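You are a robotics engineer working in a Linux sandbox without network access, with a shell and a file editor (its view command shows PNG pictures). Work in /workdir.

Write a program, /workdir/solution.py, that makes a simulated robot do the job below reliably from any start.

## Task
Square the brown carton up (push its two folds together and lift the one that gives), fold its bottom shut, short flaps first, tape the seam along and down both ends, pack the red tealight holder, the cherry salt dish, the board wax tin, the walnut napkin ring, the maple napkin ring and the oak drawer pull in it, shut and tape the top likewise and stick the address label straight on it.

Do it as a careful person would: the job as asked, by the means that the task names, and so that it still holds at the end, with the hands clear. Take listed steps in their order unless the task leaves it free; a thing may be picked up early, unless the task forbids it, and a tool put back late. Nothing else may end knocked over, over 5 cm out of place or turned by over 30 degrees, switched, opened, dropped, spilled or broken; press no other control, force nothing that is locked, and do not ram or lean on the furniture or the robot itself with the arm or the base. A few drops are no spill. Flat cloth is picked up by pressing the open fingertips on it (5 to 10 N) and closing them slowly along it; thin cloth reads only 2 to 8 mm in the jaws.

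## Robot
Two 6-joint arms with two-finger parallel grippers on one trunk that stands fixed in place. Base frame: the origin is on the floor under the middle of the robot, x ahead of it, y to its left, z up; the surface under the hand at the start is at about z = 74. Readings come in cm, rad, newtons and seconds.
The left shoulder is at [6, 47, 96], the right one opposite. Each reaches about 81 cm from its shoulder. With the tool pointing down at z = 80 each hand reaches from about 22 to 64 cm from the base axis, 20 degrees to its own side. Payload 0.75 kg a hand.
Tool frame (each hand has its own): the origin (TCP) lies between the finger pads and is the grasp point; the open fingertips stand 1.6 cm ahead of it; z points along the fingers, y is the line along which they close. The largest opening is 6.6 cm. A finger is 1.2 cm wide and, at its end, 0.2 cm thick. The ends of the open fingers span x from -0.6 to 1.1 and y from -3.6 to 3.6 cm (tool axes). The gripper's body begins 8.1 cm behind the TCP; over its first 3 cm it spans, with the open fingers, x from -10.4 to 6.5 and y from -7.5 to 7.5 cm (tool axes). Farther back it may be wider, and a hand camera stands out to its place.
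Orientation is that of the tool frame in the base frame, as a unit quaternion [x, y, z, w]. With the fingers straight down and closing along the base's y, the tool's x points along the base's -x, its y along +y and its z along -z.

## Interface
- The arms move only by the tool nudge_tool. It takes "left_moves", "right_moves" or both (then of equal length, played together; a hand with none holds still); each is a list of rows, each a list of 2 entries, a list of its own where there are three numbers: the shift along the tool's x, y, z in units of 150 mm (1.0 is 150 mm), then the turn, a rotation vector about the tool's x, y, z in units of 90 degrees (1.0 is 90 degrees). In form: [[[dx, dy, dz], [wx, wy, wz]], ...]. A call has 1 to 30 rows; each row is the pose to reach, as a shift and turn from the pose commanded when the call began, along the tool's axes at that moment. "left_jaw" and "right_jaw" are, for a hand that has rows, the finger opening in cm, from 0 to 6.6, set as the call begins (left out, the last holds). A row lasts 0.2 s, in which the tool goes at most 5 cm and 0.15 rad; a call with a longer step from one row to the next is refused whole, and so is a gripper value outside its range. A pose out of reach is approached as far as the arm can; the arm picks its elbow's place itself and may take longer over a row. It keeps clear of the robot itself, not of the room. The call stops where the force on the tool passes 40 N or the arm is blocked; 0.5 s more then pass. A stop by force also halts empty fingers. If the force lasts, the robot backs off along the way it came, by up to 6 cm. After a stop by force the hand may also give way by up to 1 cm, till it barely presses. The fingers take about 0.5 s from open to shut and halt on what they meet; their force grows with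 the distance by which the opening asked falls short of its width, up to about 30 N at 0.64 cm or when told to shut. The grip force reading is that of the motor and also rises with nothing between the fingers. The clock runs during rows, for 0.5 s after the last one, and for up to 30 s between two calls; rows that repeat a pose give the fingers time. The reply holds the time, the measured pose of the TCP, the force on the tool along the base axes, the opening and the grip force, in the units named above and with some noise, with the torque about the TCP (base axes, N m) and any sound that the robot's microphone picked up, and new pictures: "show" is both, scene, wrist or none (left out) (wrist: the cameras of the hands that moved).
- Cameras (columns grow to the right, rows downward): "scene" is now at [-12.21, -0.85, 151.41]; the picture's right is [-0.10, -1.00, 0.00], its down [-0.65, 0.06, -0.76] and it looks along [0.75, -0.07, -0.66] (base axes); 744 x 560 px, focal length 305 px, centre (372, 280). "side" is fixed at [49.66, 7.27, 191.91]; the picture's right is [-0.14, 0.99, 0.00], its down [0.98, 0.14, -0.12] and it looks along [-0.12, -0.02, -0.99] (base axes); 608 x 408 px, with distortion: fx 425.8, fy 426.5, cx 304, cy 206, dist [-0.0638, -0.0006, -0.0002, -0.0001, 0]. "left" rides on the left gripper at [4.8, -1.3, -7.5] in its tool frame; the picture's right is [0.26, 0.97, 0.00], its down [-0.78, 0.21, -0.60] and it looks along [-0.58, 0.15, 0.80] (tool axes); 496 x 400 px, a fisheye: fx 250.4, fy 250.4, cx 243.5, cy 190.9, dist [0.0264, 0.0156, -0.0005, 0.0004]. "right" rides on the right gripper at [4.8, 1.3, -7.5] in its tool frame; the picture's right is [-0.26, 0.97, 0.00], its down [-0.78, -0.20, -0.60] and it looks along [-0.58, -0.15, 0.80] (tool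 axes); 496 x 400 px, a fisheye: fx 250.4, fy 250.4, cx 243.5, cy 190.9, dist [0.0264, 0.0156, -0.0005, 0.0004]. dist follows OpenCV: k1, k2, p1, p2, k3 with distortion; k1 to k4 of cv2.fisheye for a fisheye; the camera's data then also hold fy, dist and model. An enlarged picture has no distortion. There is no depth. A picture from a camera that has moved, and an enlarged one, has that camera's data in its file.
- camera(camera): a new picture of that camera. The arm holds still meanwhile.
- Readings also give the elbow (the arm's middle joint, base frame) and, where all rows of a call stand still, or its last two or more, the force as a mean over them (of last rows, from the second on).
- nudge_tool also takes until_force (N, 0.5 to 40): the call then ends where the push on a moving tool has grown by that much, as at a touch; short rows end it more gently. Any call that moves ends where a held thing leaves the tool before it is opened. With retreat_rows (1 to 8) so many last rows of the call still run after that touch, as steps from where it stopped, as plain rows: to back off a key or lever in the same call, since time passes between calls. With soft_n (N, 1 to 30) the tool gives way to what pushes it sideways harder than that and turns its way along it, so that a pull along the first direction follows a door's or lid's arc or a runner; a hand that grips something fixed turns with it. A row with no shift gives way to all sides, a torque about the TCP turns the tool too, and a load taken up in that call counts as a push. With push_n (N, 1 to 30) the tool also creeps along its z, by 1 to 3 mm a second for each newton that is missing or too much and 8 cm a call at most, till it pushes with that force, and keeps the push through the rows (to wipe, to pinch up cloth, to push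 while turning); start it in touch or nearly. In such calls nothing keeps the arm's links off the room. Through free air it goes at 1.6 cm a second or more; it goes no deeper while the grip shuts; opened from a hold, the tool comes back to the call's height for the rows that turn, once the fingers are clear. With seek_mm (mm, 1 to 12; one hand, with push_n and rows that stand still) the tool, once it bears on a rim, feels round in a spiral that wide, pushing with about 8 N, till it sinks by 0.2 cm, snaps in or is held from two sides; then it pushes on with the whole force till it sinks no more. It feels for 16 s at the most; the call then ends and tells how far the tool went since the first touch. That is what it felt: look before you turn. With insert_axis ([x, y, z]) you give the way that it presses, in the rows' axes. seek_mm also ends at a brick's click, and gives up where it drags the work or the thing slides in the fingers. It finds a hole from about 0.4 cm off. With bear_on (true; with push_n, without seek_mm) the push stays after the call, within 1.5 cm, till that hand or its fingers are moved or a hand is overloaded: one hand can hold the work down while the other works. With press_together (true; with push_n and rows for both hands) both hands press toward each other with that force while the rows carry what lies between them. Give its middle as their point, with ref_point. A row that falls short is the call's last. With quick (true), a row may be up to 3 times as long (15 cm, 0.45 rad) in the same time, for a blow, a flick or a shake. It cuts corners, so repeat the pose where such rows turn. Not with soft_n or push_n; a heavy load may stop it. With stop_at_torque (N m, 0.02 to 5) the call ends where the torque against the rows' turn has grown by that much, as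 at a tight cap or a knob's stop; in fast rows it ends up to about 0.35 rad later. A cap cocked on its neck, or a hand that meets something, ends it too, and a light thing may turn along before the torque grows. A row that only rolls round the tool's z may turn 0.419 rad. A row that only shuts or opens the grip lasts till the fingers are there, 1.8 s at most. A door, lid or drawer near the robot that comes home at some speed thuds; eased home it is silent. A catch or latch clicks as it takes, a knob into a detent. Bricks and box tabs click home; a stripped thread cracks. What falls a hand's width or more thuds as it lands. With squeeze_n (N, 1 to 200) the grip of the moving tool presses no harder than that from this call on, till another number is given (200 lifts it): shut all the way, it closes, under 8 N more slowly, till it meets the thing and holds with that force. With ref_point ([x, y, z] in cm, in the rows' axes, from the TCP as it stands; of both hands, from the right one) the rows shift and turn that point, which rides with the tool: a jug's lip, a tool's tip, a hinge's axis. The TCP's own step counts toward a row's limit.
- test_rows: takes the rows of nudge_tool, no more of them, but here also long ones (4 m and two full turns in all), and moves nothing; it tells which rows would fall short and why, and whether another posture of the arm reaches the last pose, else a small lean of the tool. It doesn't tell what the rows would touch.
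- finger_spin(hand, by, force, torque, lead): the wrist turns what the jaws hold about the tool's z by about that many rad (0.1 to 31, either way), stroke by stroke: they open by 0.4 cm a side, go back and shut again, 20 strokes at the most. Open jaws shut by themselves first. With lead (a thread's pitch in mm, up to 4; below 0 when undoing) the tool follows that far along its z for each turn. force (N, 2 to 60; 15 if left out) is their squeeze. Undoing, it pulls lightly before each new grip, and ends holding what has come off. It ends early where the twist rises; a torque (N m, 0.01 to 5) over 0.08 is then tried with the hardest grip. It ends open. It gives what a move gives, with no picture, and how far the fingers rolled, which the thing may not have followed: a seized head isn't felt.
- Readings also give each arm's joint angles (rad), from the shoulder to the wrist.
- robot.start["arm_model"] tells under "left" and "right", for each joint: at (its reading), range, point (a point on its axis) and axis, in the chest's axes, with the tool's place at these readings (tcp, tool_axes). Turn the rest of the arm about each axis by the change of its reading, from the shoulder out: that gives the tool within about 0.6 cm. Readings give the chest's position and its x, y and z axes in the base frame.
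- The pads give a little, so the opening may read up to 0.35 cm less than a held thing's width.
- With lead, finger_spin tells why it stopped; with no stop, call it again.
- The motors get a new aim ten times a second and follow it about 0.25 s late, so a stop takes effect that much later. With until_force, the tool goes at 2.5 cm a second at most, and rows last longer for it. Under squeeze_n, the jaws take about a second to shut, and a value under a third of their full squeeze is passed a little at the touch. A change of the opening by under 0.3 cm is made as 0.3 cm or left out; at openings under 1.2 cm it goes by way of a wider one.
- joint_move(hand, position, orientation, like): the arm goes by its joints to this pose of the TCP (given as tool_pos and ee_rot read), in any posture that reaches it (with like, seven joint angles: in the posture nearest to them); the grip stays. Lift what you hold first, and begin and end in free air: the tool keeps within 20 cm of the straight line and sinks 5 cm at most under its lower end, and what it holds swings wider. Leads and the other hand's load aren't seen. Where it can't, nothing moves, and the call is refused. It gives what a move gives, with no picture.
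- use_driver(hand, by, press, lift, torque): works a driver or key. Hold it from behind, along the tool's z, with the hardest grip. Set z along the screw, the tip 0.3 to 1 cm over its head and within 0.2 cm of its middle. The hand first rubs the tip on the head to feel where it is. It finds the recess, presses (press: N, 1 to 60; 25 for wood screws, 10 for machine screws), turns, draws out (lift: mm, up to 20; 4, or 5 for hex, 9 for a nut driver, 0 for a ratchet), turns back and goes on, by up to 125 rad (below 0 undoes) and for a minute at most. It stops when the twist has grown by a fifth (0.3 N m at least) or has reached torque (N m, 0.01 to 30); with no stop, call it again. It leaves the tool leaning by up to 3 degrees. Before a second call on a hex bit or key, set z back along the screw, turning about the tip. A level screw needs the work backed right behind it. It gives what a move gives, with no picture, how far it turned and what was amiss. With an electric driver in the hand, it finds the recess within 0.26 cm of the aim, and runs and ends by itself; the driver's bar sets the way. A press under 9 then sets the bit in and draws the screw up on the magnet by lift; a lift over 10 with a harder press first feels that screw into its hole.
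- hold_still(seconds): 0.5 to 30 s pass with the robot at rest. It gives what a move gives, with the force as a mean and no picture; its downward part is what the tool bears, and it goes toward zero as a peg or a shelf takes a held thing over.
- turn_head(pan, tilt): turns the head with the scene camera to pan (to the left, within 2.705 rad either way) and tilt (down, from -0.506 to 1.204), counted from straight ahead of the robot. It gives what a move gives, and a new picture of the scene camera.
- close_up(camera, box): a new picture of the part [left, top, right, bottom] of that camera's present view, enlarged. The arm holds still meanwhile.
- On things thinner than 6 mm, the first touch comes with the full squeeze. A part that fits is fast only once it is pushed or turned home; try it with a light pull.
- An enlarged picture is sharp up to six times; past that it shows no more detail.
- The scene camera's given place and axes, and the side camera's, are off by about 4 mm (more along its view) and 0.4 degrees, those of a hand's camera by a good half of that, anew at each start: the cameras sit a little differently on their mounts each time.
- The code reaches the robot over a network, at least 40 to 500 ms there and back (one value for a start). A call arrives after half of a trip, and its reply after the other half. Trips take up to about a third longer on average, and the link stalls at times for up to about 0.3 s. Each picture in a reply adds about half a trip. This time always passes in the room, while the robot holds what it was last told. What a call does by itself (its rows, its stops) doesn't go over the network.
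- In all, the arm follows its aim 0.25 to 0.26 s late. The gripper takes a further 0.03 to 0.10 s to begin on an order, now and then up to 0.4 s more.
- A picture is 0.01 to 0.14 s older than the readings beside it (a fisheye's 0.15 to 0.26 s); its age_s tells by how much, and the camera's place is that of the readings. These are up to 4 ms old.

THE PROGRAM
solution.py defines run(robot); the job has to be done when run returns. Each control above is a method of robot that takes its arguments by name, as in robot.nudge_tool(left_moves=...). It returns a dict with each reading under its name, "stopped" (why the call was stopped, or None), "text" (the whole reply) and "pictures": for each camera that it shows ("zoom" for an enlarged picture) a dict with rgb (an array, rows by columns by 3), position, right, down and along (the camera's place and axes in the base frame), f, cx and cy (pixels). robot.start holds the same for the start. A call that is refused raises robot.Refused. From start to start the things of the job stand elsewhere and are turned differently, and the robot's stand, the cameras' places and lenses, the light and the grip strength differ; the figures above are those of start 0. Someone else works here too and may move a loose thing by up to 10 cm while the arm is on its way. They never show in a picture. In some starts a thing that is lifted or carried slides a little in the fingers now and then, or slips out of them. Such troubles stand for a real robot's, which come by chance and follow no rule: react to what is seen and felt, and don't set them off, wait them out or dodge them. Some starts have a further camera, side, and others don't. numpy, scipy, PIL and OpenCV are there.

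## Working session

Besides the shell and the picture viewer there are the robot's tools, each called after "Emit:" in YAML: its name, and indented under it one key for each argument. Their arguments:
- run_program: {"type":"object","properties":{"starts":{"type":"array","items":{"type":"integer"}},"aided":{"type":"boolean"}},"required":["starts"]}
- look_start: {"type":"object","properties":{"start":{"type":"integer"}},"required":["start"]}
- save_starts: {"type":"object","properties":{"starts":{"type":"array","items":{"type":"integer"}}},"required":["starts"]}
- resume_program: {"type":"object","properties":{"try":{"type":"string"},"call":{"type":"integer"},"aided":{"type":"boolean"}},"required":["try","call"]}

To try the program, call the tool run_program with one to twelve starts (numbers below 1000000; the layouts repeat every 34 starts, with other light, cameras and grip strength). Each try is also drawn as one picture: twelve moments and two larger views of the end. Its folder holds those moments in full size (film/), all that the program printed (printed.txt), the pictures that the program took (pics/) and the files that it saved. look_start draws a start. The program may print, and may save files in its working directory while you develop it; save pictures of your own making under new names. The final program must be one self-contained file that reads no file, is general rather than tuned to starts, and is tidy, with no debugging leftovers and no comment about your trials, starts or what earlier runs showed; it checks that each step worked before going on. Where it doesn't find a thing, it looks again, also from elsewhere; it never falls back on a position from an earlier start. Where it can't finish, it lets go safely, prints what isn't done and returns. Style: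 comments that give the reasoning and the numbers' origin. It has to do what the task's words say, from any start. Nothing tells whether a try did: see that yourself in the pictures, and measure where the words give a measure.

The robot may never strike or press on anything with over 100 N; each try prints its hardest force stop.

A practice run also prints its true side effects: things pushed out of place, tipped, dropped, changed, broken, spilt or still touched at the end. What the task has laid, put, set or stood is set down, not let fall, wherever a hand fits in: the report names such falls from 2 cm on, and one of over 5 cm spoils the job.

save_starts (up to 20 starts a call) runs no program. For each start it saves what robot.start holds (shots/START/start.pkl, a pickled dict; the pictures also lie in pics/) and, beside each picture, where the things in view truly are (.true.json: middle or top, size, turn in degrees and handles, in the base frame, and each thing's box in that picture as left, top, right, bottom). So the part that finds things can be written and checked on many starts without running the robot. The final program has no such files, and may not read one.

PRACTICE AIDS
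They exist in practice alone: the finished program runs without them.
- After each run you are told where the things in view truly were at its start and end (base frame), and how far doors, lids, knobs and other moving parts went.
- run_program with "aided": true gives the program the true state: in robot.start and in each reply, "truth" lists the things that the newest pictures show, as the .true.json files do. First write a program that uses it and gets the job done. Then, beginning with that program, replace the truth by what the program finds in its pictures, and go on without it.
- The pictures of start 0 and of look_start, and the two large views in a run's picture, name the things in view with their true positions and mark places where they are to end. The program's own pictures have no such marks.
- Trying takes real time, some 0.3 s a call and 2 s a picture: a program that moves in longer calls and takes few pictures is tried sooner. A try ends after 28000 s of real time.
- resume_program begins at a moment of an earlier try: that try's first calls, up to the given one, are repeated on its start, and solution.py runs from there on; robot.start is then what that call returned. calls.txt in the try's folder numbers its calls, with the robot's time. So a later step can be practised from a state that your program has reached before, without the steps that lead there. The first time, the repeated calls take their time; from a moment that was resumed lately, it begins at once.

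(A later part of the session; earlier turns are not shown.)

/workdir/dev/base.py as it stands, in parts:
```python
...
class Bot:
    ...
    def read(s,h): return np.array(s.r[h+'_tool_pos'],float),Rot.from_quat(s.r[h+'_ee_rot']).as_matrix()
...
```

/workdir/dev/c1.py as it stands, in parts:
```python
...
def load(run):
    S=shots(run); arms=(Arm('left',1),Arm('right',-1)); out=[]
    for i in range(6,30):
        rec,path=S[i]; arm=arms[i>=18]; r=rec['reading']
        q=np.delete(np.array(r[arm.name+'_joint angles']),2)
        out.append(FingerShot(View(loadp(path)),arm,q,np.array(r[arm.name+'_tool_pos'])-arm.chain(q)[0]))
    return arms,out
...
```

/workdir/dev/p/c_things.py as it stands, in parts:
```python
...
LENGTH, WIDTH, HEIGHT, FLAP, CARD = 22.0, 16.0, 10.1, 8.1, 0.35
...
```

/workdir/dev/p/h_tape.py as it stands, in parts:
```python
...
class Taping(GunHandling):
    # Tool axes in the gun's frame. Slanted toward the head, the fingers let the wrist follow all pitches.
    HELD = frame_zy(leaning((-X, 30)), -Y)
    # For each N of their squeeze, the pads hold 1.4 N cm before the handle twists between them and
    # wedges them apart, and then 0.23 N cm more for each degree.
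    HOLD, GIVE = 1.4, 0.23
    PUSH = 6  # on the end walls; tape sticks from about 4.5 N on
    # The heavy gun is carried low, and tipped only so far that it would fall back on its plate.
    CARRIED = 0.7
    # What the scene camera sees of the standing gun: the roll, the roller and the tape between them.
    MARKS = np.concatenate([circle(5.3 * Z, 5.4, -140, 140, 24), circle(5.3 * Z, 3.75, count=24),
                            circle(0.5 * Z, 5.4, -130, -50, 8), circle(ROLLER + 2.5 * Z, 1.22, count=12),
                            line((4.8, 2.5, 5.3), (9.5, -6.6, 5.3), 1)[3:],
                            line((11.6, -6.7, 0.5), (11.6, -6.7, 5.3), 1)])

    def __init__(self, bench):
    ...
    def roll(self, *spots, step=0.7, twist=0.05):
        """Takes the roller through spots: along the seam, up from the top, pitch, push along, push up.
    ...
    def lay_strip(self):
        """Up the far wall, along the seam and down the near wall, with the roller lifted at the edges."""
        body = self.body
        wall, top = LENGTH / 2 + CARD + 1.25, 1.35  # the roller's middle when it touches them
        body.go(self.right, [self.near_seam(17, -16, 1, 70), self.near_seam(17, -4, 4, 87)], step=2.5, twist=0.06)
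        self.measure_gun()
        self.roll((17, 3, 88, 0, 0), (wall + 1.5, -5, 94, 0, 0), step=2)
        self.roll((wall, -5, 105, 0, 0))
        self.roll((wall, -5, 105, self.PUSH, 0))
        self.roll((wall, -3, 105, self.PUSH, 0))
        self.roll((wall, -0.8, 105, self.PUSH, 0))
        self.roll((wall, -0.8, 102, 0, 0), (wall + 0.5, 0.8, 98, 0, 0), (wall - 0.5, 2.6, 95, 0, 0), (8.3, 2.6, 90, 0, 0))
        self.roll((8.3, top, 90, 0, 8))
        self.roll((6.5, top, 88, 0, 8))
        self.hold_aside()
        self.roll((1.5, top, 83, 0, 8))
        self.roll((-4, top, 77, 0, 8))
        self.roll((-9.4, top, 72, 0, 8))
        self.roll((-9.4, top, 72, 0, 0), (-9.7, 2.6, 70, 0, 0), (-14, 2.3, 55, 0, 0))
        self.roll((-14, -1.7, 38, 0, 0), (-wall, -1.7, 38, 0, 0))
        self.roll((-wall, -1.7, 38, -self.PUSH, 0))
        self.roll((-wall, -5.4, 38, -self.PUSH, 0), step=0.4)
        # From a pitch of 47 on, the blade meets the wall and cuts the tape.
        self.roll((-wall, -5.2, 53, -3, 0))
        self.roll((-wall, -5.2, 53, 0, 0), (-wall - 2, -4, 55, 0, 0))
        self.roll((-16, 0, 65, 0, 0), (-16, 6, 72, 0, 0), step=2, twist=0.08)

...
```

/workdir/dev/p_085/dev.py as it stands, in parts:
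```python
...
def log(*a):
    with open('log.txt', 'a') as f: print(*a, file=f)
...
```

```bash
cd /workdir; ls runs | tail -15; cat dev/p/dev.py | sed -n 1,155p
```

```text
085_start29
085_start3
086_start13
087_start15
087_start16
087_start18
087_start20
087_start23
087_start26
087_start28
087_start29
087_start3
087_start31
087_start32
087_start33


# ================================ development only ================================
import pickle, glob, time, os
from PIL import Image
np.set_printoptions(precision=2, suppress=True, linewidth=200)
def log(*a):
    with open('log.txt', 'a') as f: print(*a, file=f)
class Dev:
    shots = [(-12.6, -5.4)]; n = 0; seen = {}; truth = {}; body = None
_call = Body.call
def call(self, control, **k):
    Dev.body = self
    r = _call(self, control, **k); Dev.n += 1
    if r.get('truth'): Dev.truth = {t['name']: t for t in r['truth']}; Dev.seen.update(Dev.truth)
    if r.get('stopped'): log(f'  [{Dev.n}] stopped:', r['stopped'][:160])
    for l in r['text'].splitlines():
        if 'out of reach' in l: log(f'  [{Dev.n}]', l[:200])
    if r.get('pictures'):
        with open('pics.pkl', 'ab') as f:
            pickle.dump(dict(n=Dev.n, reading={k: v for k, v in self.reading.items() if k not in ('pictures', 'text', 'truth', 'arm_model')}, truth=dict(Dev.seen), now=list(Dev.truth)), f)
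    return r
Body.call = call
def st(tag='', hands='lr', tr=None):
    b = Dev.body; f = lambda v: ','.join(f'{x:.1f}' for x in v); o = f'[{Dev.n}] {tag}'
    for arm in b.arms:
        if arm.name[0] in hands: o += f' | {arm.name[0]} tip={f(b.tip(arm))} e={f(b.lag(arm))} F={",".join("%.0f" % x for x in b.reading[arm.name + "_force"])} w={b.opening(arm)}'
    log(o + (' | ' + trs(tr) if tr else ''))
def trs(keys='all'):
    o = []
    for n, t in Dev.truth.items():
        if n == 'brown carton': o.insert(0, f'C {t["centre"]} yaw {t["yaw"]:.0f} tilt {t["tilt"]}')
        elif 'now' in t: o.append(''.join(w[0] for w in n[13:].replace(" flap", "").replace("bottom", "B").replace("top", "T").split()) + f'={t["now"]:.0f}')
    return ' '.join(sorted(x for x in o if keys == 'all' or x[0] == 'C' or x[:2] in keys.split()))
def save(job, tag):
    st0 = job.body.start; job.body.start = {k: v for k, v in st0.items() if k != 'arm_model'}
    rb = job.body.robot; rd = job.body.reading; job.body.robot = None; job.body.reading = {k: v for k, v in rd.items() if k not in ('pictures', 'arm_model')}
    def flat(o, memo={}): return o
    import copyreg, io
    class P(pickle.Pickler):
        def reducer_override(s, o):
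            if type(o).__name__ in CLASSES and not isinstance(o, type): return (eval, (f"__import__('types').SimpleNamespace(cls_='{type(o).__name__}')",), o.__dict__)
            return NotImplemented
    with open(f'ck_{tag}.pkl', 'wb') as f: P(f).dump((job, Dev.n, Dev.seen))
    job.body.robot = rb; job.body.reading = rd; log(f'== {tag} at call {Dev.n}')
CLASSES = ('Body', 'Arm', 'Bench', 'Carton', 'Thing', 'FingerShot', 'View')
def revive(o, memo):
    if id(o) in memo: return memo[id(o)]
    if hasattr(o, 'cls_'):
        n = memo[id(o)] = object.__new__(globals()[o.cls_]); n.__dict__.update({k: revive(v, memo) for k, v in o.__dict__.items() if k != 'cls_'}); return n
    if type(o) in (list, tuple): return type(o)(revive(v, memo) for v in o)
    if type(o) is dict: return {k: revive(v, memo) for k, v in o.items()}
    return o
def restore(robot, run, tag):
    """run: glob of run folders; the checkpoint whose truth is nearest to robot.start's is taken"""
    now = {t['name']: t for t in robot.start.get('truth') or []}; best = []
    for f in sorted(glob.glob(f'/workdir/runs/{run}*/ck_{tag}.pkl')):
        raw, n, seen = pickle.load(open(f, 'rb')); rd = raw.body.reading
        d = sum(np.abs(np.subtract(t['centre'], seen[k]['centre'])).sum() for k, t in now.items() if k in seen and 'centre' in t)
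        d += sum(np.abs(np.subtract(rd[k], robot.start[k])).sum() for k in ('left_tool_pos', 'right_tool_pos') if k in robot.start)
        best.append((round(d, 1), -len(best), f, raw, n, seen))
    d, _, f, raw, Dev.n, Dev.seen = min(best, key=lambda b: b[:2]); log('restored', f, d)
    Dev.start = int(f.split('start')[-1].split('/')[0].split('_')[0])
    job = revive(raw, {}); job.body.robot = robot; Dev.body = job.body
    return job
_plan = Body.plan
def plan(self, ways, *a):
    rows = _plan(self, ways, *a); Dev.rows = [{arm.name: r[arm] for arm in r} for r in rows]; return rows
Body.plan = plan
_move = Body.move
def move(self, *a, **k):
    try: _move(self, *a, **k)
    finally:
        with open('moves.pkl', 'ab') as f:
            pickle.dump(dict(n=Dev.n, rows=getattr(Dev, 'rows', None), hold=k.get('hold', 0), tag=getattr(Dev, 'tag', ''), zero={a.name: a.errors for a in self.arms}, load={a.name: a.load for a in self.arms},
                             reading={k: v for k, v in self.reading.items() if k not in ('pictures', 'text', 'truth', 'arm_model')}), f)
Body.move = move
def ctruth():
    t = Dev.seen['brown carton']; return vec(*t['centre'][:2], t['yaw'])
def log_seen(c):
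    t = Dev.seen.get('brown carton', {}); log(f'  [{Dev.n}] seen', c.state[:4].round(1), c.state[4:8].round(), f'fit {c.fit:.2f}', trs())
def log_fold(job, tag):
    l, r = job.corners(); t = Dev.seen['brown carton']
    log(f'  [{Dev.n}] {tag}: h {l[2]-74:.2f},{r[2]-74:.2f} span {np.linalg.norm(r-l):.2f}', f"lw {Dev.seen['brown carton left wall']['now']:.0f}/{t['tilt']:.0f} yaw {t['yaw']:.0f}")

def cpose():
    """true carton: tube middle, e, n (standing only)"""
    c = Dev.seen['brown carton']; a = rad(c['yaw']); u = vec(np.cos(a), np.sin(a), 0); e = u if u[0] > 0 else -u
    b = Dev.truth.get('brown carton back wall')
    if b is not None and 'brown carton' in Dev.truth: m = (vec(*c['centre']) + vec(*b['centre'])) / 2
    else: m = vec(*c['centre']) + 8.17 * left_of(u) * (1 if c['centre'][2] > 83 else -1)
    return m, e, left_of(e)
def cstr():
    m, e, n = cpose(); return f'C {m[0]:.1f},{m[1]:.1f},{m[2]-74:.1f} y{azimuth(e):.0f} t{Dev.seen["brown carton"]["tilt"]:.0f} w{Dev.seen["brown carton left wall"]["now"]:.0f}'
def fstr(end=None):
    if end is None: end = 'bottom' if Dev.seen['brown carton']['centre'][2] > 83 else 'top'
    return end[0] + ' ' + ' '.join(f'{w[0]}{Dev.truth.get(f"brown carton {w} {end} flap", {}).get("now", np.nan):.0f}' for w in ('left', 'right', 'front', 'back'))
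def f1(v): return ','.join(f'{x:.1f}' for x in v)
def log_hand(step, tag, *arms):
    b = step.body
    log(f'  [{Dev.n}] {tag}:', *[f'{a.name[0]} lag {f1(b.lag(a))} w {b.opening(a)} |' for a in arms], cstr())
def log_flaps(step, tag):
    b = step.body; log(f'  [{Dev.n}] {tag}:', fstr(), '| lag', *[f1(b.lag(a)) for a in b.arms], cstr())
def log_gun(step, tag):
    b = step.body; g = Dev.seen['red tape gun']; C = vec(*g['centre']); H = vec(*g['handles'][0]); u = unit(C - H)
    p, R = b.pose(b.right); w = unit(np.cross(u, R[:, 1])); a = turn(w, 10.25) @ u; r = C + 14 * a + 5.1 * np.cross(w, a)
    m, e, n = cpose(); top = m + 5.2 * Z; d = r - top; v = p + R @ b.right.push_at - top
    log(f'  [{Dev.n}] {tag}: roller {d@e:.1f},{d@n:.1f},{d[2]:.1f} rigid {v@e:.1f},{v@n:.1f},{v[2]:.1f} p{deg(np.arctan2(-a[2], a@e)):.0f} lean {deg(np.arcsin(a@n)):.0f} lag {f1(b.lag(b.right))} w {b.opening(b.right)} M {np.dot(b.reading["right_moment"], n):.2f} H {f1(R.T @ (H - p))}', ','.join(b.heard), fstr()[-7:], cstr()[:-7])
def log_goods(step):
    m, e, n = cpose()
    log('    ', *[f"{k.split()[-2][:4]}({d@e:.1f},{d@n:.1f},{t['foot_top_z'][0]-74:.1f})t{t['tilt']:.0f}" for k in Packing.SLOTS if k in Dev.seen for t in [Dev.seen[k]] for d in [vec(*t['centre']) - m] if np.linalg.norm(d) < 13], cstr())
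def log_label(step, tag):
    t = Dev.seen['address label']; m, e, n = cpose(); d = vec(*t['centre']) - m - 5.2 * Z; b = step.body
    log(f'  [{Dev.n}] {tag}: label {d@e:.1f},{d@n:.1f},{d[2]:.1f} yaw {wrap(t["yaw"]-azimuth(e)-90,180):.0f} tilt {t["tilt"]} lag {f1(b.lag(b.right))} w {b.opening(b.right)}', cstr())
def log_seen(c):
    log(f'  [{Dev.n}] seen', f1(c.state[:4]), c.state[4:8].round().astype(int), f'fit {c.fit:.2f} |', cstr(), fstr())
NAMES = 'seen square stand tape1 over shunt spread p1 p2 p3 p4 p5 pack tape2 home label'.split()
def log_trouble(t):
    import traceback
    log('RETRY', f'[{Dev.n}]', t, [f.name for f in traceback.extract_tb(t.__traceback__)][1:6]); st('x'); log(cstr(), fstr())
def drive(robot, first=None, last='label', run='*', tries=4):
    """runs the steps from `first` (restored from the checkpoint before it) to `last`"""
    import traceback
    globals()['ATTEMPTS'] = tries
    try:
        i = NAMES.index(first or 'seen')
        bench = restore(robot, run, NAMES[i - 1]) if i else Bench(Body(robot)); Dev.body = bench.body
        job = Job(bench); names = [n for n in NAMES if n not in NAMES[7:13 - len(bench.goods)]]
        todo = [(n, s) for n, s in zip(names, job.steps) if i <= NAMES.index(n) <= NAMES.index(last)]
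        def wrapped(name, f):
            def g():
                Dev.tag = name; f(); save(bench, name)
                if name == 'seen': open('places.txt', 'w').write(repr(dict(front=float(bench.front), back=float(bench.back), **{t.name: [round(float(v), 2) for v in t.place] for t in [bench.gun, bench.board, bench.label] + bench.goods})))
            return g
        job.steps = [(what, wrapped(n, f)) for n, (what, f) in todo]; job.run()
        return bench
    except Exception: log('CRASH', traceback.format_exc())

def log_shot(step, tag, arm, points, margin):
    log_view(step, tag, step.bench.view(points, margin) if arm is None else step.bench.hand_view(arm, points, margin))
def log_view(step, tag, v):
    with open('views.pkl', 'ab') as f:
        pickle.dump(dict(n=Dev.n, tag=tag, step=Dev.tag, rgb=v.rgb.astype(np.uint8), position=v.position, right=v.axes[0], down=v.axes[1], along=v.axes[2], f=v.f, cx=v.centre[0], cy=v.centre[1], truth=dict(Dev.seen),
                         carton=(step.carton.state, step.carton.height), places={t.name: t.place for t in step.bench.goods + [step.bench.gun, step.bench.label]}, poses=[step.body.pose(a) for a in step.body.arms]), f)
def log_side(step, tag):
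    b = step.body; p, R = b.pose(b.right); pt = p + R @ b.right.push_at
    if 'side' in b.start['pictures']:
        w = View(b.start['pictures']['side']); log_view(step, 'side ' + tag, View(step.bench.close_up('side', w.size, w.project(pt[None]), 10 * w.scale(pt))))
    log_shot(step, 'scene ' + tag, None, pt + 3 * Z, 10)
def _safe(f):
    def g(*a, **k):
        try: return f(*a, **k)
        except Exception as x: log('  logfail', f.__name__, repr(x)); return ''
    return g
for _n in [n for n in globals() if n.startswith('log_') or n in ('cstr', 'fstr', 'st')]: globals()[_n] = _safe(globals()[_n])
```

```bash
cd /workdir; for s in 15 20; do echo == $s; grep -n -E "RETRY|gun in hand|seam|  end" runs/087_start$s/log.txt | cut -c1-170; done
```

```text
== 15
56:  gun in hand [-0.4  8.6  0.2 -0.2] 0.70
77:  end [6 6 6 6 6 6 6 6 6 6 6 6 6 6 6 6 6]
78:  seam [84  0  0  1  0  0  1  0  0  0  0  1]
79:  end [0 0 0 0 2 4 4 4 4 4 4 4 4 4 4 4 4]
80:RETRY [188] tape is missing on the seam and the near end ['g', 'seal', 'run', 'inspect']
98:  gun in hand [-0.2  8.7  0.6 -0.1] 0.69
119:  end [7 6 6 6 6 6 6 6 6 6 6 7 6 6 6 6 6]
120:  seam [0 0 0 0 0 0 0 0 0 1 1 1]
121:  end [4 4 4 4 4 4 4 4 4 4 4 4 4 4 4 4 4]
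199:  gun in hand [0.  9.  0.3 0.2] 0.66
220:  end [7 7 6 6 6 6 6 6 6 6 6 6 6 6 6 6 6]
221:  seam [0 1 0 0 0 0 1 0 0 0 0 1]
222:  end [4 4 4 4 4 4 4 4 4 4 4 4 4 4 4 4 4]
== 20
54:  gun in hand [ 0.2 14.1  0.2  0.2] 0.60
75:  end [0 0 0 0 0 0 0 0 0 0 0 0 4 7 7 7 7]
76:  seam [16 15 15 13 11 12 12 12 12 11 12 64]
77:  end [5 5 5 4 4 4 4 4 5 4 4 4 4 4 4 4 4]
78:RETRY [182] tape is missing on the far end and the seam ['g', 'seal', 'run', 'inspect']
99:  gun in hand [-0.  14.1  0.6  0.2] 0.61
120:  end [7 7 7 7 7 7 7 7 7 7 7 7 7 7 7 7 7]
121:  seam [2 3 3 3 3 3 3 2 3 1 1 1]
122:  end [4 4 4 4 4 4 4 4 4 4 4 4 4 4 5 5 4]
142:RETRY [298] stopped in row 5 (left hand): the held thing left the tool; the commanded pose is now the measured one ['g', 'pack', 'go', 'move', 'move']
213:  gun in hand [-1.6 15.   0.9  0.3] 0.59
234:  end [0 0 0 0 0 0 0 0 0 0 0 0 1 6 6 6 6]
235:  seam [30 32 27 30 28 28 28 28 28 27 27 73]
236:  end [4 4 4 4 4 4 4 4 4 4 3 3 3 3 3 3 4]
237:RETRY [475] tape is missing on the far end and the seam ['g', 'seal', 'run', 'inspect']
255:  gun in hand [-2.  13.8  0.2  0.2] 0.56
276:  end [0 0 0 0 0 0 0 0 0 0 0 0 1 6 6 6 6]
277:  seam [17 18 19 17 16 16 17 14 16 14 17 75]
278:  end [4 4 4 4 4 3 4 4 4 3 3 3 3 3 3 3 4]
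279:RETRY [544] tape is missing on the far end and the seam ['g', 'seal', 'run', 'inspect']
297:  gun in hand [ 0.3 18.   0.1  0.5] 0.75
318:  end [7 7 7 7 6 6 6 6 6 6 6 6 6 6 6 6 6]
319:  seam [8 7 7 8 7 8 5 8 6 7 5 8]
320:  end [4 3 4 3 3 3 3 3 3 3 3 3 3 3 3 4 4]
```

```bash
cd /workdir; sed -n 52,76p runs/087_start15/log.txt | cut -c1-200; echo; sed -n 50,74p runs/087_start20/log.txt | cut -c1-200; echo; sed -n 99,119p runs/087_start20/log.txt | cut -c1-200
```

```text
  spot tape gun 3.0 [ 46.1 -38.  347.6] 0.73
  [144] gun gripped: r lag 0.1,-0.1,0.2 w 2.18 | C 35.5,-1.3,13.1 y-30 t90 w89
  [145] stands: roller 37.8,-26.4,-14.2 rigid 39.3,-29.0,-13.2 p52 lean 7 lag 0.1,0.0,0.0 w 2.18 M 0.21 H -2.8,-0.3,-2.6  f90 b90 C 35.5,-1.3,13.1 y-30 
  [146] beside: roller 16.9,-15.4,-14.1 rigid 18.3,-18.0,-13.2 p51 lean 8 lag -0.2,-0.1,-0.0 w 2.18 M 0.37 H -2.7,-0.3,-2.7  f90 b90 C 35.5,-1.3,13.1 y-30 
  gun in hand [-0.4  8.6  0.2 -0.2] 0.70
  [149] (14.1, -5, 94, 0, 0): roller 13.6,-0.1,-5.0 rigid 13.5,-0.5,-5.1 p95 lean 6 lag -0.2,0.1,-0.3 w 2.18 M 0.07 H -2.9,-0.2,-2.7  f90 b90 C 35.5,-1.3,13.1 y-30 
  [150] (12.6, -5, 105, 0, 0): roller 12.6,-0.1,-4.4 rigid 12.5,-0.5,-4.7 p106 lean 7 lag 0.1,-0.2,0.2 w 2.18 M -0.24 H -2.9,-0.2,-2.7  f90 b90 C 35.5,-1.3,13.1 y-30 
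  [151] (12.6, -5, 105, 6, 0): roller 12.9,-0.0,-4.6 rigid 9.1,0.3,-2.2 p105 lean 5 lag 0.2,-0.4,0.4 w 2.57 M -1.09 H -2.7,0.7,-2.4 rip f90 b90 C 35.5,-1.3,13.1 y-30 
  [152] (12.6, -3, 105, 6, 0): roller 12.7,0.0,-2.9 rigid 9.1,0.2,-0.6 p105 lean 5 lag 0.2,-0.3,-0.1 w 2.57 M -0.82 H -2.7,0.7,-2.4 rip f90 b90 C 35.5,-1.3,13.1 y-30 
  [153] (12.6, -0.8, 105, 6, 0): roller 12.8,0.0,-0.6 rigid 9.0,0.3,1.8 p105 lean 5 lag 0.2,-0.3,0.1 w 2.57 M -0.85 H -2.7,0.7,-2.4 rip f90 b90 C 35.5,-1.3,13.1 y-30 
  [154] (8.3, 2.6, 90, 0, 0): roller 8.2,0.2,2.0 rigid 8.0,-0.4,2.3 p91 lean 7 lag 0.1,-0.1,-0.4 w 2.18 M 0.18 H -2.3,-0.2,-2.5  f90 b90 C 35.5,-1.3,13.1 y-30 
  [155] (8.3, 1.35, 90, 0, 8): roller 8.5,0.0,1.6 rigid 8.4,-0.4,1.9 p90 lean 7 lag -0.1,-0.3,0.5 w 2.18 M 0.20 H -2.4,-0.1,-2.5 rip f90 b90 C 35.5,-1.3,13.1 y-30 
  [156] (6.5, 1.35, 88, 0, 8): roller 7.3,-0.1,1.6 rigid 7.3,-0.5,1.9 p87 lean 7 lag 0.4,-0.6,0.5 w 2.18 M 0.17 H -2.3,-0.2,-2.5  f90 b90 C 35.5,-1.3,13.1 y-30 
  [160] (1.5, 1.35, 83, 0, 8): roller 1.9,0.4,1.6 rigid 2.0,-0.1,1.9 p83 lean 7 lag 0.3,-0.5,0.5 w 2.18 M 0.10 H -2.3,-0.2,-2.5 rip,rip f90 b90 C 35.4,-1.5,13.1 y-30 
  [161] (-4, 1.35, 77, 0, 8): roller -2.8,0.2,1.5 rigid -3.2,0.1,1.9 p75 lean 6 lag 0.5,-0.3,0.4 w 2.18 M -0.07 H -2.4,-0.2,-2.5 rip,rip f90 b90 C 35.4,-1.5,13.1 y-30 
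  [162] (-9.4, 1.35, 72, 0, 8): roller -8.4,0.2,1.5 rigid -8.7,0.1,1.9 p71 lean 5 lag 0.5,-0.2,0.4 w 2.18 M -0.22 H -2.4,-0.2,-2.4 rip,rip f90 b90 C 35.4,-1.5,13.1 y-30 
  [163] (-14, 2.3, 55, 0, 0): roller -13.5,0.2,2.5 rigid -13.9,0.2,2.8 p55 lean 5 lag 0.2,-0.0,0.3 w 2.18 M 0.37 H -2.3,-0.2,-2.4  f90 b90 C 35.4,-1.5,13.1 y-30 
  [164] (-12.6, -1.7, 38, 0, 0): roller -12.7,0.2,-1.9 rigid -13.1,0.0,-1.6 p39 lean 6 lag -0.3,0.0,0.1 w 2.18 M 0.45 H -2.3,-0.2,-2.4  f90 b90 C 35.4,-1.5,13.1 y-30 
  [165] (-12.6, -1.7, 38, -6, 0): roller -12.5,-1.7,-2.0 rigid -10.3,1.0,1.7 p38 lean -1 lag -0.5,0.0,-0.0 w 2.65 M 1.02 H -2.1,-0.8,-2.1 snap,rip f90 b90 C 35.4,-1.5,13.1 y-30 
  [166] (-12.6, -5.4, 38, -6, 0): roller -12.8,-1.6,-5.4 rigid -10.1,1.4,-1.2 p39 lean -2 lag -0.5,0.1,0.3 w 2.7 M 1.06 H -2.1,-0.9,-2.1 rip f90 b90 C 35.5,-1.5,13.1 y-30 
  [169] (-12.6, -5.2, 53, -3, 0): roller -14.3,-2.6,-6.5 rigid -10.1,0.3,-3.5 p59 lean -3 lag 0.1,-0.1,0.0 w 2.7 M 0.24 H -2.2,-1.0,-2.1 snap f90 b90 C 35.5,-1.5,13.1 y-30 
  [170] (-14.6, -4, 55, 0, 0): roller -18.4,-1.7,-6.1 rigid -14.8,-0.1,-4.0 p67 lean 1 lag 0.1,-0.1,-0.0 w 2.55 M 0.21 H -2.1,-0.8,-2.2  f90 b90 C 35.5,-1.5,13.1 y-30 
  [171] (-16, 6, 72, 0, 0): roller -17.9,0.2,4.8 rigid -16.2,0.1,5.9 p78 lean 6 lag 0.1,-0.1,-0.2 w 2.34 M 0.16 H -1.8,-0.4,-2.4  f90 b90 C 35.5,-1.5,13.1 y-30 
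  [173] beside: roller 14.3,-14.1,-16.4 rigid 16.6,-15.5,-14.1 p63 lean 12 lag -0.2,-0.2,0.1 w 2.31 M 0.17 H -0.9,-0.6,-2.6  f90 b90 C 35.5,-1.5,13.1 y-30 
  [183] seen 35.1,-1.6,-30.7,90.0 [90 90 90 90] fit 0.48 | C 35.3,-1.3,13.1 y-30 t90 w89 b l90 r93 f90 bnan

  spot tape gun 3.0 [ 48.8 -40.1 336. ] 0.59
  [138] gun gripped: r lag -0.1,-0.0,-0.1 w 2.18 | C 34.7,-1.0,13.1 y-31 t90 w90
  [139] stands: roller 41.2,-26.8,-15.1 rigid 43.1,-30.9,-13.3 p55 lean 6 lag -0.1,-0.0,-0.0 w 2.18 M 0.19 H -1.9,-0.0,-3.3  f90 b90 C 34.7,-1.0,13.1 y-31 
  [140] beside: roller 16.0,-13.4,-15.0 rigid 18.9,-17.1,-13.2 p57 lean 14 lag -0.0,-0.1,-0.1 w 2.18 M 0.32 H -1.9,-0.0,-3.4  f90 b90 C 34.7,-1.0,13.1 y-31 
  gun in hand [ 0.2 14.1  0.2  0.2] 0.60
  [143] (14.1, -5, 94, 0, 0): roller 13.7,0.2,-4.9 rigid 13.7,0.1,-5.2 p95 lean 7 lag -0.1,-0.0,-0.3 w 2.18 M 0.05 H -2.0,-0.1,-3.3  f90 b90 C 34.7,-1.0,13.1 y-31 
  [144] (12.6, -5, 105, 0, 0): roller 12.6,0.2,-4.7 rigid 12.5,0.2,-4.9 p105 lean 7 lag 0.0,-0.1,0.0 w 2.18 M -0.19 H -1.9,-0.2,-3.3  f90 b90 C 34.7,-1.0,13.1 y-31 
  [145] (12.6, -5, 105, 6, 0): roller 12.8,0.4,-4.6 rigid 9.0,1.3,-2.4 p105 lean 6 lag 0.2,-0.3,0.2 w 2.58 M -1.20 H -1.8,0.5,-3.1 rip f90 b90 C 34.7,-1.0,13.1 y-31 
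  [146] (12.6, -3, 105, 6, 0): roller 12.9,0.2,-2.9 rigid 9.0,1.0,-0.6 p105 lean 5 lag 0.3,-0.4,-0.1 w 2.6 M -0.87 H -1.9,0.5,-3.1  f90 b90 C 34.7,-1.0,13.1 y-31 
  [147] (12.6, -0.8, 105, 6, 0): roller 12.8,0.3,-0.8 rigid 9.0,1.2,1.5 p105 lean 5 lag 0.2,-0.4,-0.2 w 2.6 M -0.91 H -1.8,0.5,-3.1  f90 b90 C 34.7,-1.0,13.1 y-31 
  [148] (8.3, 2.6, 90, 0, 0): roller 8.3,0.5,2.1 rigid 8.1,0.5,2.4 p90 lean 8 lag 0.1,0.0,-0.3 w 2.18 M 0.14 H -1.3,-0.2,-3.2  f90 b90 C 34.7,-1.0,13.1 y-31 
  [149] (8.3, 1.35, 90, 0, 8): roller 8.4,0.4,1.6 rigid 8.2,0.3,1.9 p90 lean 9 lag -0.1,-0.2,0.4 w 2.18 M 0.24 H -1.3,-0.2,-3.2 snap,rip f90 b90 C 34.7,-1.0,13.1 y-31 
  [150] (6.5, 1.35, 88, 0, 8): roller 7.2,0.1,1.5 rigid 7.0,0.1,1.8 p88 lean 8 lag 0.3,-0.5,0.4 w 2.18 M 0.16 H -1.3,-0.2,-3.2 rip f90 b90 C 34.7,-1.0,13.1 y-31 
  [154] (1.5, 1.35, 83, 0, 8): roller 2.0,0.2,1.6 rigid 1.8,0.1,1.8 p83 lean 8 lag 0.3,-0.4,0.3 w 2.18 M 0.07 H -1.3,-0.2,-3.2 rip f90 b89 C 34.7,-1.0,13.1 y-31 
  [155] (-4, 1.35, 77, 0, 8): roller -3.0,0.3,1.5 rigid -3.1,0.3,1.7 p76 lean 8 lag 0.6,-0.3,0.3 w 2.18 M -0.20 H -1.4,-0.2,-3.2 rip,rip f90 b89 C 34.7,-1.0,13.1 y-31 
  [156] (-9.4, 1.35, 72, 0, 8): roller -8.6,0.3,1.5 rigid -8.7,0.2,1.7 p71 lean 8 lag 0.5,-0.2,0.2 w 2.18 M -0.22 H -1.3,-0.2,-3.2 rip,rip f90 b89 C 34.7,-1.0,13.1 y-31 
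  [157] (-14, 2.3, 55, 0, 0): roller -13.6,0.1,2.5 rigid -13.9,0.2,2.6 p55 lean 8 lag 0.2,-0.0,0.2 w 2.18 M 0.36 H -1.4,-0.3,-3.2  f90 b89 C 34.7,-1.0,13.1 y-31 
  [158] (-12.6, -1.7, 38, 0, 0): roller -12.8,0.2,-1.7 rigid -13.0,0.2,-1.4 p39 lean 8 lag -0.2,0.1,0.2 w 2.18 M 0.43 H -1.3,-0.3,-3.1  f90 b89 C 34.7,-1.0,13.1 y-31 
  [159] (-12.6, -1.7, 38, -6, 0): roller -12.6,-1.9,-1.6 rigid -10.5,1.2,1.5 p37 lean 0 lag -0.7,0.0,-0.2 w 2.56 M 1.10 H -1.3,-0.6,-3.0 rip f90 b89 C 34.7,-1.0,13.1 y-30 
  [160] (-12.6, -5.4, 38, -6, 0): roller -12.6,-1.8,-4.9 rigid -10.2,1.9,-1.2 p37 lean -1 lag -0.7,0.2,0.3 w 2.67 M 1.12 H -1.4,-0.7,-3.0 rip,rip f90 b89 C 34.7,-1.1,13.1 y-30 
  [163] (-12.6, -5.2, 53, -3, 0): roller -13.3,-2.1,-6.0 rigid -10.2,0.6,-3.6 p56 lean 0 lag 0.1,-0.2,-0.0 w 2.54 M 0.35 H -1.3,-0.6,-2.9 snap f90 b89 C 34.7,-1.1,13.1 y-30 
  [164] (-14.6, -4, 55, 0, 0): roller -16.7,-1.5,-5.5 rigid -14.9,0.5,-4.2 p62 lean 2 lag 0.1,-0.1,-0.2 w 2.31 M 0.24 H -1.3,-0.4,-3.0  f90 b89 C 34.7,-1.1,13.1 y-30 
  [165] (-16, 6, 72, 0, 0): roller -17.9,-1.2,5.1 rigid -16.2,0.2,6.1 p78 lean 4 lag 0.0,-0.1,0.0 w 2.21 M 0.12 H -0.7,-0.4,-3.2  f90 b89 C 34.7,-1.1,13.1 y-30 
  [167] beside: roller 15.7,-15.9,-16.3 rigid 15.8,-13.6,-15.2 p59 lean 9 lag -0.2,-0.1,-0.1 w 2.21 M 0.25 H -0.6,-0.1,-3.2  f90 b89 C 34.7,-1.1,13.1 y-30 
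  [177] seen 34.9,-0.7,-30.4,90.0 [90 90 90 90] fit 0.54 | C 34.8,-0.9,13.1 y-30 t90 w90 b l90 rnan f90 bnan

  gun in hand [-0.  14.1  0.6  0.2] 0.61
  [219] (14.1, -5, 94, 0, 0): roller 14.0,-0.1,-4.7 rigid 13.9,-0.1,-5.1 p94 lean 7 lag -0.1,-0.0,-0.2 w 2.18 M 0.01 H -2.0,-0.1,-3.4  f90 b89 C 34.7,-1.0,13.1 y-30 
  [220] (12.6, -5, 105, 0, 0): roller 12.7,0.0,-4.6 rigid 12.5,0.0,-4.8 p105 lean 7 lag -0.0,-0.0,0.1 w 2.18 M -0.14 H -2.1,-0.1,-3.3  f90 b89 C 34.7,-1.0,13.1 y-30 
  [221] (12.6, -5, 105, 6, 0): roller 12.8,0.2,-4.5 rigid 9.1,1.0,-2.4 p106 lean 6 lag 0.2,-0.3,0.1 w 2.58 M -1.22 H -1.9,0.5,-3.1 rip f90 b90 C 34.7,-1.0,13.1 y-30 
  [222] (12.6, -3, 105, 6, 0): roller 12.9,-0.0,-2.9 rigid 9.1,0.9,-0.7 p106 lean 5 lag 0.2,-0.4,-0.2 w 2.58 M -0.94 H -2.0,0.5,-3.2  f90 b90 C 34.7,-1.0,13.1 y-30 
  [223] (12.6, -0.8, 105, 6, 0): roller 12.9,0.3,-0.5 rigid 9.1,1.2,1.7 p105 lean 6 lag 0.1,-0.3,0.0 w 2.58 M -0.85 H -2.0,0.5,-3.2 rip f90 b90 C 34.7,-1.0,13.1 y-30 
  [224] (8.3, 2.6, 90, 0, 0): roller 8.5,0.8,2.1 rigid 8.2,0.4,2.3 p90 lean 9 lag 0.0,0.1,-0.4 w 2.18 M 0.11 H -1.3,-0.1,-3.3  f90 b90 C 34.7,-1.0,13.1 y-30 
  [225] (8.3, 1.35, 90, 0, 8): roller 8.4,0.5,1.6 rigid 8.3,0.3,1.8 p90 lean 9 lag -0.1,-0.1,0.3 w 2.18 M 0.29 H -1.4,-0.2,-3.3 rip f90 b90 C 34.7,-1.0,13.1 y-30 
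  [226] (6.5, 1.35, 88, 0, 8): roller 7.0,0.5,1.6 rigid 7.0,0.1,1.7 p88 lean 10 lag 0.2,-0.4,0.3 w 2.18 M 0.18 H -1.4,-0.2,-3.3 rip f90 b90 C 34.7,-1.0,13.1 y-30 
  [230] (1.5, 1.35, 83, 0, 8): roller 1.9,0.5,1.6 rigid 1.7,0.2,1.7 p83 lean 9 lag 0.2,-0.3,0.3 w 2.18 M 0.08 H -1.4,-0.2,-3.2 rip f90 b90 C 34.7,-1.1,13.1 y-30 
  [231] (-4, 1.35, 77, 0, 8): roller -3.3,0.7,1.6 rigid -3.4,0.3,1.7 p76 lean 9 lag 0.4,-0.2,0.2 w 2.18 M -0.07 H -1.4,-0.2,-3.3 rip,rip f90 b90 C 34.7,-1.1,13.1 y-30 
  [232] (-9.4, 1.35, 72, 0, 8): roller -8.0,0.8,1.6 rigid -8.5,0.5,1.6 p70 lean 9 lag 0.6,-0.2,0.2 w 2.18 M -0.18 H -1.4,-0.1,-3.3 rip,rip f90 b90 C 34.7,-1.1,13.1 y-30 
  [233] (-14, 2.3, 55, 0, 0): roller -13.5,0.9,2.7 rigid -13.6,0.5,2.7 p54 lean 9 lag 0.2,-0.0,0.2 w 2.18 M 0.35 H -1.4,-0.2,-3.3  f90 b90 C 34.7,-1.1,13.1 y-30 
  [234] (-12.6, -1.7, 38, 0, 0): roller -12.8,1.1,-1.5 rigid -12.9,0.7,-1.4 p38 lean 9 lag -0.2,0.2,0.2 w 2.18 M 0.45 H -1.4,-0.2,-3.2  f90 b90 C 34.7,-1.1,13.1 y-30 
  [235] (-12.6, -1.7, 38, -6, 0): roller -12.6,-1.4,-1.8 rigid -10.4,1.2,1.4 p38 lean 2 lag -0.7,0.2,-0.2 w 2.58 M 1.15 H -1.3,-0.7,-3.1 rip f90 b90 C 34.7,-1.1,13.1 y-30 
  [236] (-12.6, -5.4, 38, -6, 0): roller -12.7,-1.8,-5.1 rigid -10.0,1.8,-1.2 p37 lean -0 lag -0.6,0.2,0.2 w 2.71 M 1.03 H -1.4,-0.7,-3.1 rip,rip f90 b90 C 34.8,-1.1,13.1 y-30 
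  [239] (-12.6, -5.2, 53, -3, 0): roller -13.4,-1.9,-6.1 rigid -10.0,0.7,-3.6 p57 lean 1 lag 0.1,-0.1,-0.0 w 2.6 M 0.31 H -1.4,-0.6,-3.0 snap f90 b90 C 34.8,-1.1,13.1 y-30 
  [240] (-14.6, -4, 55, 0, 0): roller -16.7,-1.6,-5.6 rigid -14.8,0.2,-4.3 p62 lean 3 lag 0.0,-0.1,-0.3 w 2.31 M 0.26 H -1.3,-0.4,-3.1  f90 b90 C 34.8,-1.1,13.1 y-30 
  [241] (-16, 6, 72, 0, 0): roller -18.0,-1.1,5.2 rigid -16.1,0.4,5.9 p78 lean 4 lag 0.0,-0.0,-0.1 w 2.29 M 0.10 H -1.2,-0.4,-3.1  f90 b90 C 34.8,-1.1,13.1 y-30 
  [243] beside: roller 15.0,-15.2,-16.4 rigid 15.9,-13.7,-15.2 p61 lean 10 lag -0.2,-0.1,-0.1 w 2.27 M 0.17 H -0.9,-0.2,-3.2  f90 b90 C 34.8,-1.1,13.1 y-30 
  [254] seen 34.7,-0.9,-30.2,90.0 [90 90 90 90] fit 0.41 | C 34.8,-1.0,13.1 y-30 t90 w90 b l90 rnan f90 bnan
```

```bash
cd /workdir; cat > /tmp/t1.py <<'E'
import re,glob,pickle,sys,numpy as np
def loadp(f):
    o=[]
    with open(f,'rb') as h:
        while 1:
            try:o.append(pickle.load(h))
            except EOFError: return o
for d in sorted(sum([glob.glob(f'runs/{r}_*') for r in sys.argv[1:]],[])):
    try: L=open(d+'/log.txt').read().splitlines(); M={m['n']:m for m in loadp(d+'/moves.pkl')}
    except Exception as x: continue
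    idx=[i for i,l in enumerate(L) if 'gun in hand' in l]
    for i in idx:
        tilt=re.findall(r'[-\d.]+',L[i])[1]; rows={}
        for l in L[i+1:i+26]:
            m=re.match(r'\s+\[(\d+)\] \((.*?)\): roller (\S+) rigid (\S+) p(\S+) lean (\S+) lag \S+ w (\S+) M (\S+) H \S+ (\S*) ',l)
            if m: rows[m[2]]=dict(n=int(m[1]),r=np.array(eval(m[3])),lean=m[6],w=float(m[7]),M=float(m[8]),h=m[9].replace('rip','r').replace('snap','S').replace(',',''),p=m[5])
        def g(*ks):
            for k,v in rows.items():
                a=eval(k)
                if abs(a[0]-ks[0])<.3 and abs(a[1]-ks[1])<.3 and (a[3]!=0)==ks[2] and (len(ks)<4 or a[2]==ks[3]): return v
        f=[g(12.6,z,True) for z in (-5,-3,-0.8)]; t=g(-9.4,1.35,False); a=g(8.3,1.35,False); n0=g(-12.6,-1.7,False); n=[g(-12.6,z,True,38) for z in (-1.7,-5.4)]
        if None in f or None in n or t is None: print(d[5:],'incomplete'); continue
        G=M[f[0]['n']-1]['reading']['right_grasp_force']
        bad=[l for l in L[i:i+30] if 'tape is missing' in l]
        print(d[5:].replace('start',''),f'G{G:.0f} t{float(tilt):.0f} far',' '.join(f"{v['r'][1]:+.1f}/{v['w']:.2f}{v['h']:1s}" for v in f),f"p{f[1]['p']} {a['h']:2s}| top {t['r'][0]:.1f},{t['r'][1]:+.1f} {t['h']:2s}| near {n0['r'][1]:+.1f} l{n0['lean']}",' '.join(f"{v['r'][1]:+.1f},{v['r'][2]:.1f}/{v['w']:.2f}{v['h']:2s}" for v in n), 'BAD' if bad else '')
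E
python3 /tmp/t1.py 085 087
```

```text
085_13 G33 t5 far +0.6/2.27r +0.9/2.29r +0.9/2.29r p106 r | top -8.7,+0.2 rr| near +0.3 l4 +0.2,-1.2/2.31r  +0.0,-4.6/2.35rr 
085_15 G21 t11 far +0.8/2.55r +0.8/2.57r +1.1/2.60r p107 r | top -8.5,+0.5 rr| near +0.3 l8 -2.2,-1.6/2.65r  -2.2,-5.0/2.76rr 
085_16 G24 t6 far +0.9/2.46r +0.9/2.50r +1.0/2.50r p106 r | top -8.6,+0.6 rr| near +0.7 l7 -1.4,-1.6/2.54r  -1.5,-5.1/2.61rr 
085_18 G33 t4 far +0.9/2.27r +0.9/2.29r +1.2/2.29r p106 r | top -8.7,+0.6 rr| near +0.7 l5 +0.4,-1.1/2.31r  +0.3,-4.4/2.35rr 
085_20 G21 t15 far +0.8/2.60r +1.1/2.62r +1.0/2.62r p106 r | top -8.4,+0.8 rr| near +0.8 l9 -2.4,-1.5/2.67r  -2.0,-4.5/2.75rr 
085_23 G24 t11 far +0.8/2.48r +1.0/2.51r +0.9/2.54r p105 r | top -8.8,+0.7 rr| near +0.8 l10 -1.0,-1.7/2.50r  -1.2,-4.9/2.57rr 
085_25 G23 t4 far +1.1/2.49r +1.0/2.49r +1.3/2.52r p106 r | top -8.6,+0.6 rr| near +0.5 l4 -1.6,-1.6/2.55r  -1.6,-4.8/2.61rr 
085_26 G26 t4 far +0.5/2.41r +1.0/2.42r +0.8/2.42r p106 r | top -8.9,+0.8 r | near +0.7 l4 -0.4,-1.4/2.45   -0.6,-4.9/2.50rr 
085_29 G25 t6 far +0.8/2.43r +1.0/2.45r +0.8/2.45r p106 r | top -8.5,+0.3 rr| near +0.4 l5 -1.3,-1.6/2.50r  -1.4,-5.0/2.59rr 
085_3 G33 t4 far +0.7/2.28r +1.0/2.30r +1.1/2.30r p106 r | top -8.8,+0.7 rr| near +0.7 l4 +0.5,-1.2/2.30r  +0.5,-4.6/2.35rr 
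087_15 G21 t9 far -0.0/2.57r +0.0/2.57r +0.0/2.57r p105 r | top -8.4,+0.2 rr| near +0.2 l6 -1.7,-2.0/2.65Sr -1.6,-5.4/2.70r  BAD
087_15 G21 t9 far -0.2/2.60r +0.0/2.60r -0.0/2.60r p105 r | top -8.3,-0.1 rr| near +0.1 l7 -1.5,-2.0/2.60r  -1.7,-5.5/2.68r  
087_15 G21 t9 far +0.3/2.55r +0.3/2.55r +0.7/2.55r p105 r | top -8.7,-0.4 rr| near -1.0 l5 -2.4,-1.7/2.63r  -2.4,-4.9/2.68rr 
087_16 G24 t6 far +0.3/2.54r +0.3/2.54r +0.3/2.54r p106 r | top -8.5,+0.7 rr| near +0.8 l7 -0.7,-1.9/2.57r  -0.9,-5.2/2.61r  
087_16 G24 t6 far +0.4/2.54r +0.4/2.54r +0.5/2.54r p106 r | top -9.3,+0.4 r | near +0.6 l6 -0.8,-1.5/2.50r  -0.7,-4.6/2.54r  
087_18 G33 t4 far +0.2/2.35r +0.3/2.35r +0.4/2.35r p105 r | top -8.4,+0.3 rr| near +0.5 l3 +0.2,-1.4/2.31r  -0.0,-4.5/2.39rr 
087_18 G33 t4 far +0.5/2.35r +0.7/2.37r +0.7/2.37r p105 r | top -8.8,+0.1 rr| near +0.1 l4 -0.5,-1.4/2.33r  -0.6,-4.8/2.39rr 
087_20 G22 t14 far +0.4/2.58r +0.2/2.60  +0.3/2.60  p105 Sr| top -8.6,+0.3 rr| near +0.2 l8 -1.9,-1.6/2.56r  -1.8,-4.9/2.67rr BAD
087_20 G21 t14 far +0.2/2.58r -0.0/2.58  +0.3/2.58r p106 r | top -8.0,+0.8 rr| near +1.1 l9 -1.4,-1.8/2.58r  -1.8,-5.1/2.71rr 
087_20 G21 t15 far +0.2/2.60r +0.4/2.60  +0.4/2.60  p106 Sr| top -8.6,-0.6 rr| near -0.2 l7 -2.5,-1.7/2.58r  -2.4,-4.9/2.67rr BAD
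087_20 G21 t14 far +0.4/2.60r -0.1/2.62  +0.0/2.65  p105 Sr| top -8.5,+0.8 rr| near +1.0 l10 -1.3,-1.8/2.56r  -1.5,-5.2/2.69rSr BAD
087_20 G20 t18 far +0.6/2.56r -0.0/2.58  +0.7/2.58r p107 r | top -8.7,-0.7 rr| near -0.5 l5 -3.2,-1.4/2.58   -3.0,-4.3/2.67rr 
087_23 G24 t10 far +0.3/2.51r +0.2/2.53r +0.5/2.53r p105 r | top -8.3,+0.2 rr| near -0.3 l6 -1.4,-1.8/2.54r  -1.5,-5.5/2.63r  
087_23 G24 t10 far +0.4/2.50rSrSr +0.2/2.50r +0.4/2.50r p105 r | top -8.7,-0.4 rr| near -0.4 l5 -1.6,-1.9/2.56r  -1.7,-5.2/2.62rrSr 
087_26 G26 t4 far +0.7/2.45r +0.7/2.45r +0.8/2.45r p106 r | top -8.7,+0.9 r | near +0.8 l5 -0.2,-1.9/2.46   -0.6,-5.2/2.50rr 
087_26 G25 t3 far +0.4/2.44r +0.3/2.45r +0.5/2.45r p106 r | top -8.9,-0.5 rr| near -0.1 l1 -1.3,-1.7/2.45r  -1.1,-4.9/2.50rr 
087_28 G33 t3 far +0.1/2.34r +0.4/2.33r +0.5/2.33r p106 r | top -8.5,+0.6 rr| near +0.6 l3 +0.1,-1.4/2.34r  -0.2,-4.5/2.41rr 
087_28 G33 t2 far +0.5/2.33r +0.5/2.31r +0.9/2.31r p106 r | top -8.7,+0.3 r | near +0.3 l3 -0.4,-1.2/2.31r  -0.5,-4.6/2.37r  
087_29 G26 t6 far +0.6/2.48r +0.8/2.48r +0.6/2.48r p105 r | top -8.3,+0.4 rr| near +0.4 l6 -0.7,-1.7/2.50r  -0.9,-5.4/2.57r  
087_29 G25 t7 far +0.7/2.45r +0.8/2.47r +0.8/2.47r p106 r | top -8.8,+0.0 rr| near -0.0 l6 -1.4,-1.8/2.54r  -1.0,-5.1/2.56rr 
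087_3 G33 t5 far +0.4/2.37r +0.5/2.37r +0.5/2.37r p105 r | top -8.7,+0.2 rr| near +0.4 l5 -0.3,-1.3/2.35r  -0.9,-4.9/2.42rr 
087_3 G33 t5 far +0.3/2.37r +0.5/2.37r +0.3/2.37r p105 r | top -9.1,+0.2 rr| near +0.4 l4 -0.3,-1.5/2.37r  -0.6,-4.8/2.39rr 
087_31 G28 t3 far +0.1/2.39r +0.6/2.39r +0.6/2.39r p105 r | top -8.8,+0.8 rr| near +0.5 l4 +0.1,-1.3/2.39r  -0.3,-5.0/2.47rr 
087_31 G28 t3 far +0.4/2.39r +0.8/2.43r +0.9/2.43r p105 r | top -9.1,+0.7 r | near +0.7 l5 +0.1,-1.2/2.39r  -0.4,-4.7/2.43rr 
087_start32 incomplete
087_33 G25 t5 far +0.1/2.48r +0.4/2.50r +0.7/2.50r p106 r | top -8.6,+0.9 rr| near +0.7 l6 -0.6,-1.6/2.48r  -0.8,-4.8/2.52rr 
087_33 G25 t4 far +0.2/2.48r +0.4/2.48r +0.6/2.48r p106 r | top -9.0,+0.1 rr| near +0.1 l3 -0.8,-1.5/2.48r  -0.9,-5.0/2.52rr 
```

```bash
cd /workdir/dev/p; python3 - <<'E'
s=open('h_tape.py').read()
s=s.replace("""    PUSH = 6  # on the end walls; tape sticks from about 4.5 N on
""","")
s=s.replace("""        wall, top = LENGTH / 2 + CARD + 1.25, 1.35  # the roller's middle when it touches them
""","""        wall, top = LENGTH / 2 + CARD + 1.25, 1.35  # the roller's middle when it touches them
        far, near = 6.8, -6  # tape sticks from about 5 N on; on the near wall the gun's weight adds twist
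""")
s=s.replace("105, self.PUSH, 0","105, far, 0").replace("38, -self.PUSH, 0","38, near, 0")
s=s.replace("self.roll((-9.4, top, 72, 0, 8))","self.roll((-9.8, top, 72, 0, 8))").replace("self.roll((-9.4, top, 72, 0, 0), (-9.7, 2.6, 70, 0, 0)","self.roll((-9.8, top, 72, 0, 0), (-10, 2.6, 70, 0, 0)")
open('h_tape.py','w').write(s)
E
grep -n PUSH *.py; ./mk [a-w]_*.py dev.py x7.py; cd ..; export PYTHONPATH=.:$PYTHONPATH; OMP_NUM_THREADS=1 python3 mock4.py 3 20 2>&1 | tail -5; sed -i 's/t=g(-9.4,1.35,False)/t=g(-9.4,1.35,False) or g(-9.8,1.35,False)/' /tmp/t1.py
```

```text
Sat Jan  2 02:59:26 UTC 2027
3 [36, -2, -34, 38, 1, -22, 36, 0, -30] gun[[6, 0, -8]] lab[-15.0, 30.0] over.quarter_t room=0.4
20 [36, -2, -34, 38, 0, -22, 36, 0, -30] gun[[1, 0, -16]] lab[-15.0, 30.0] 
```

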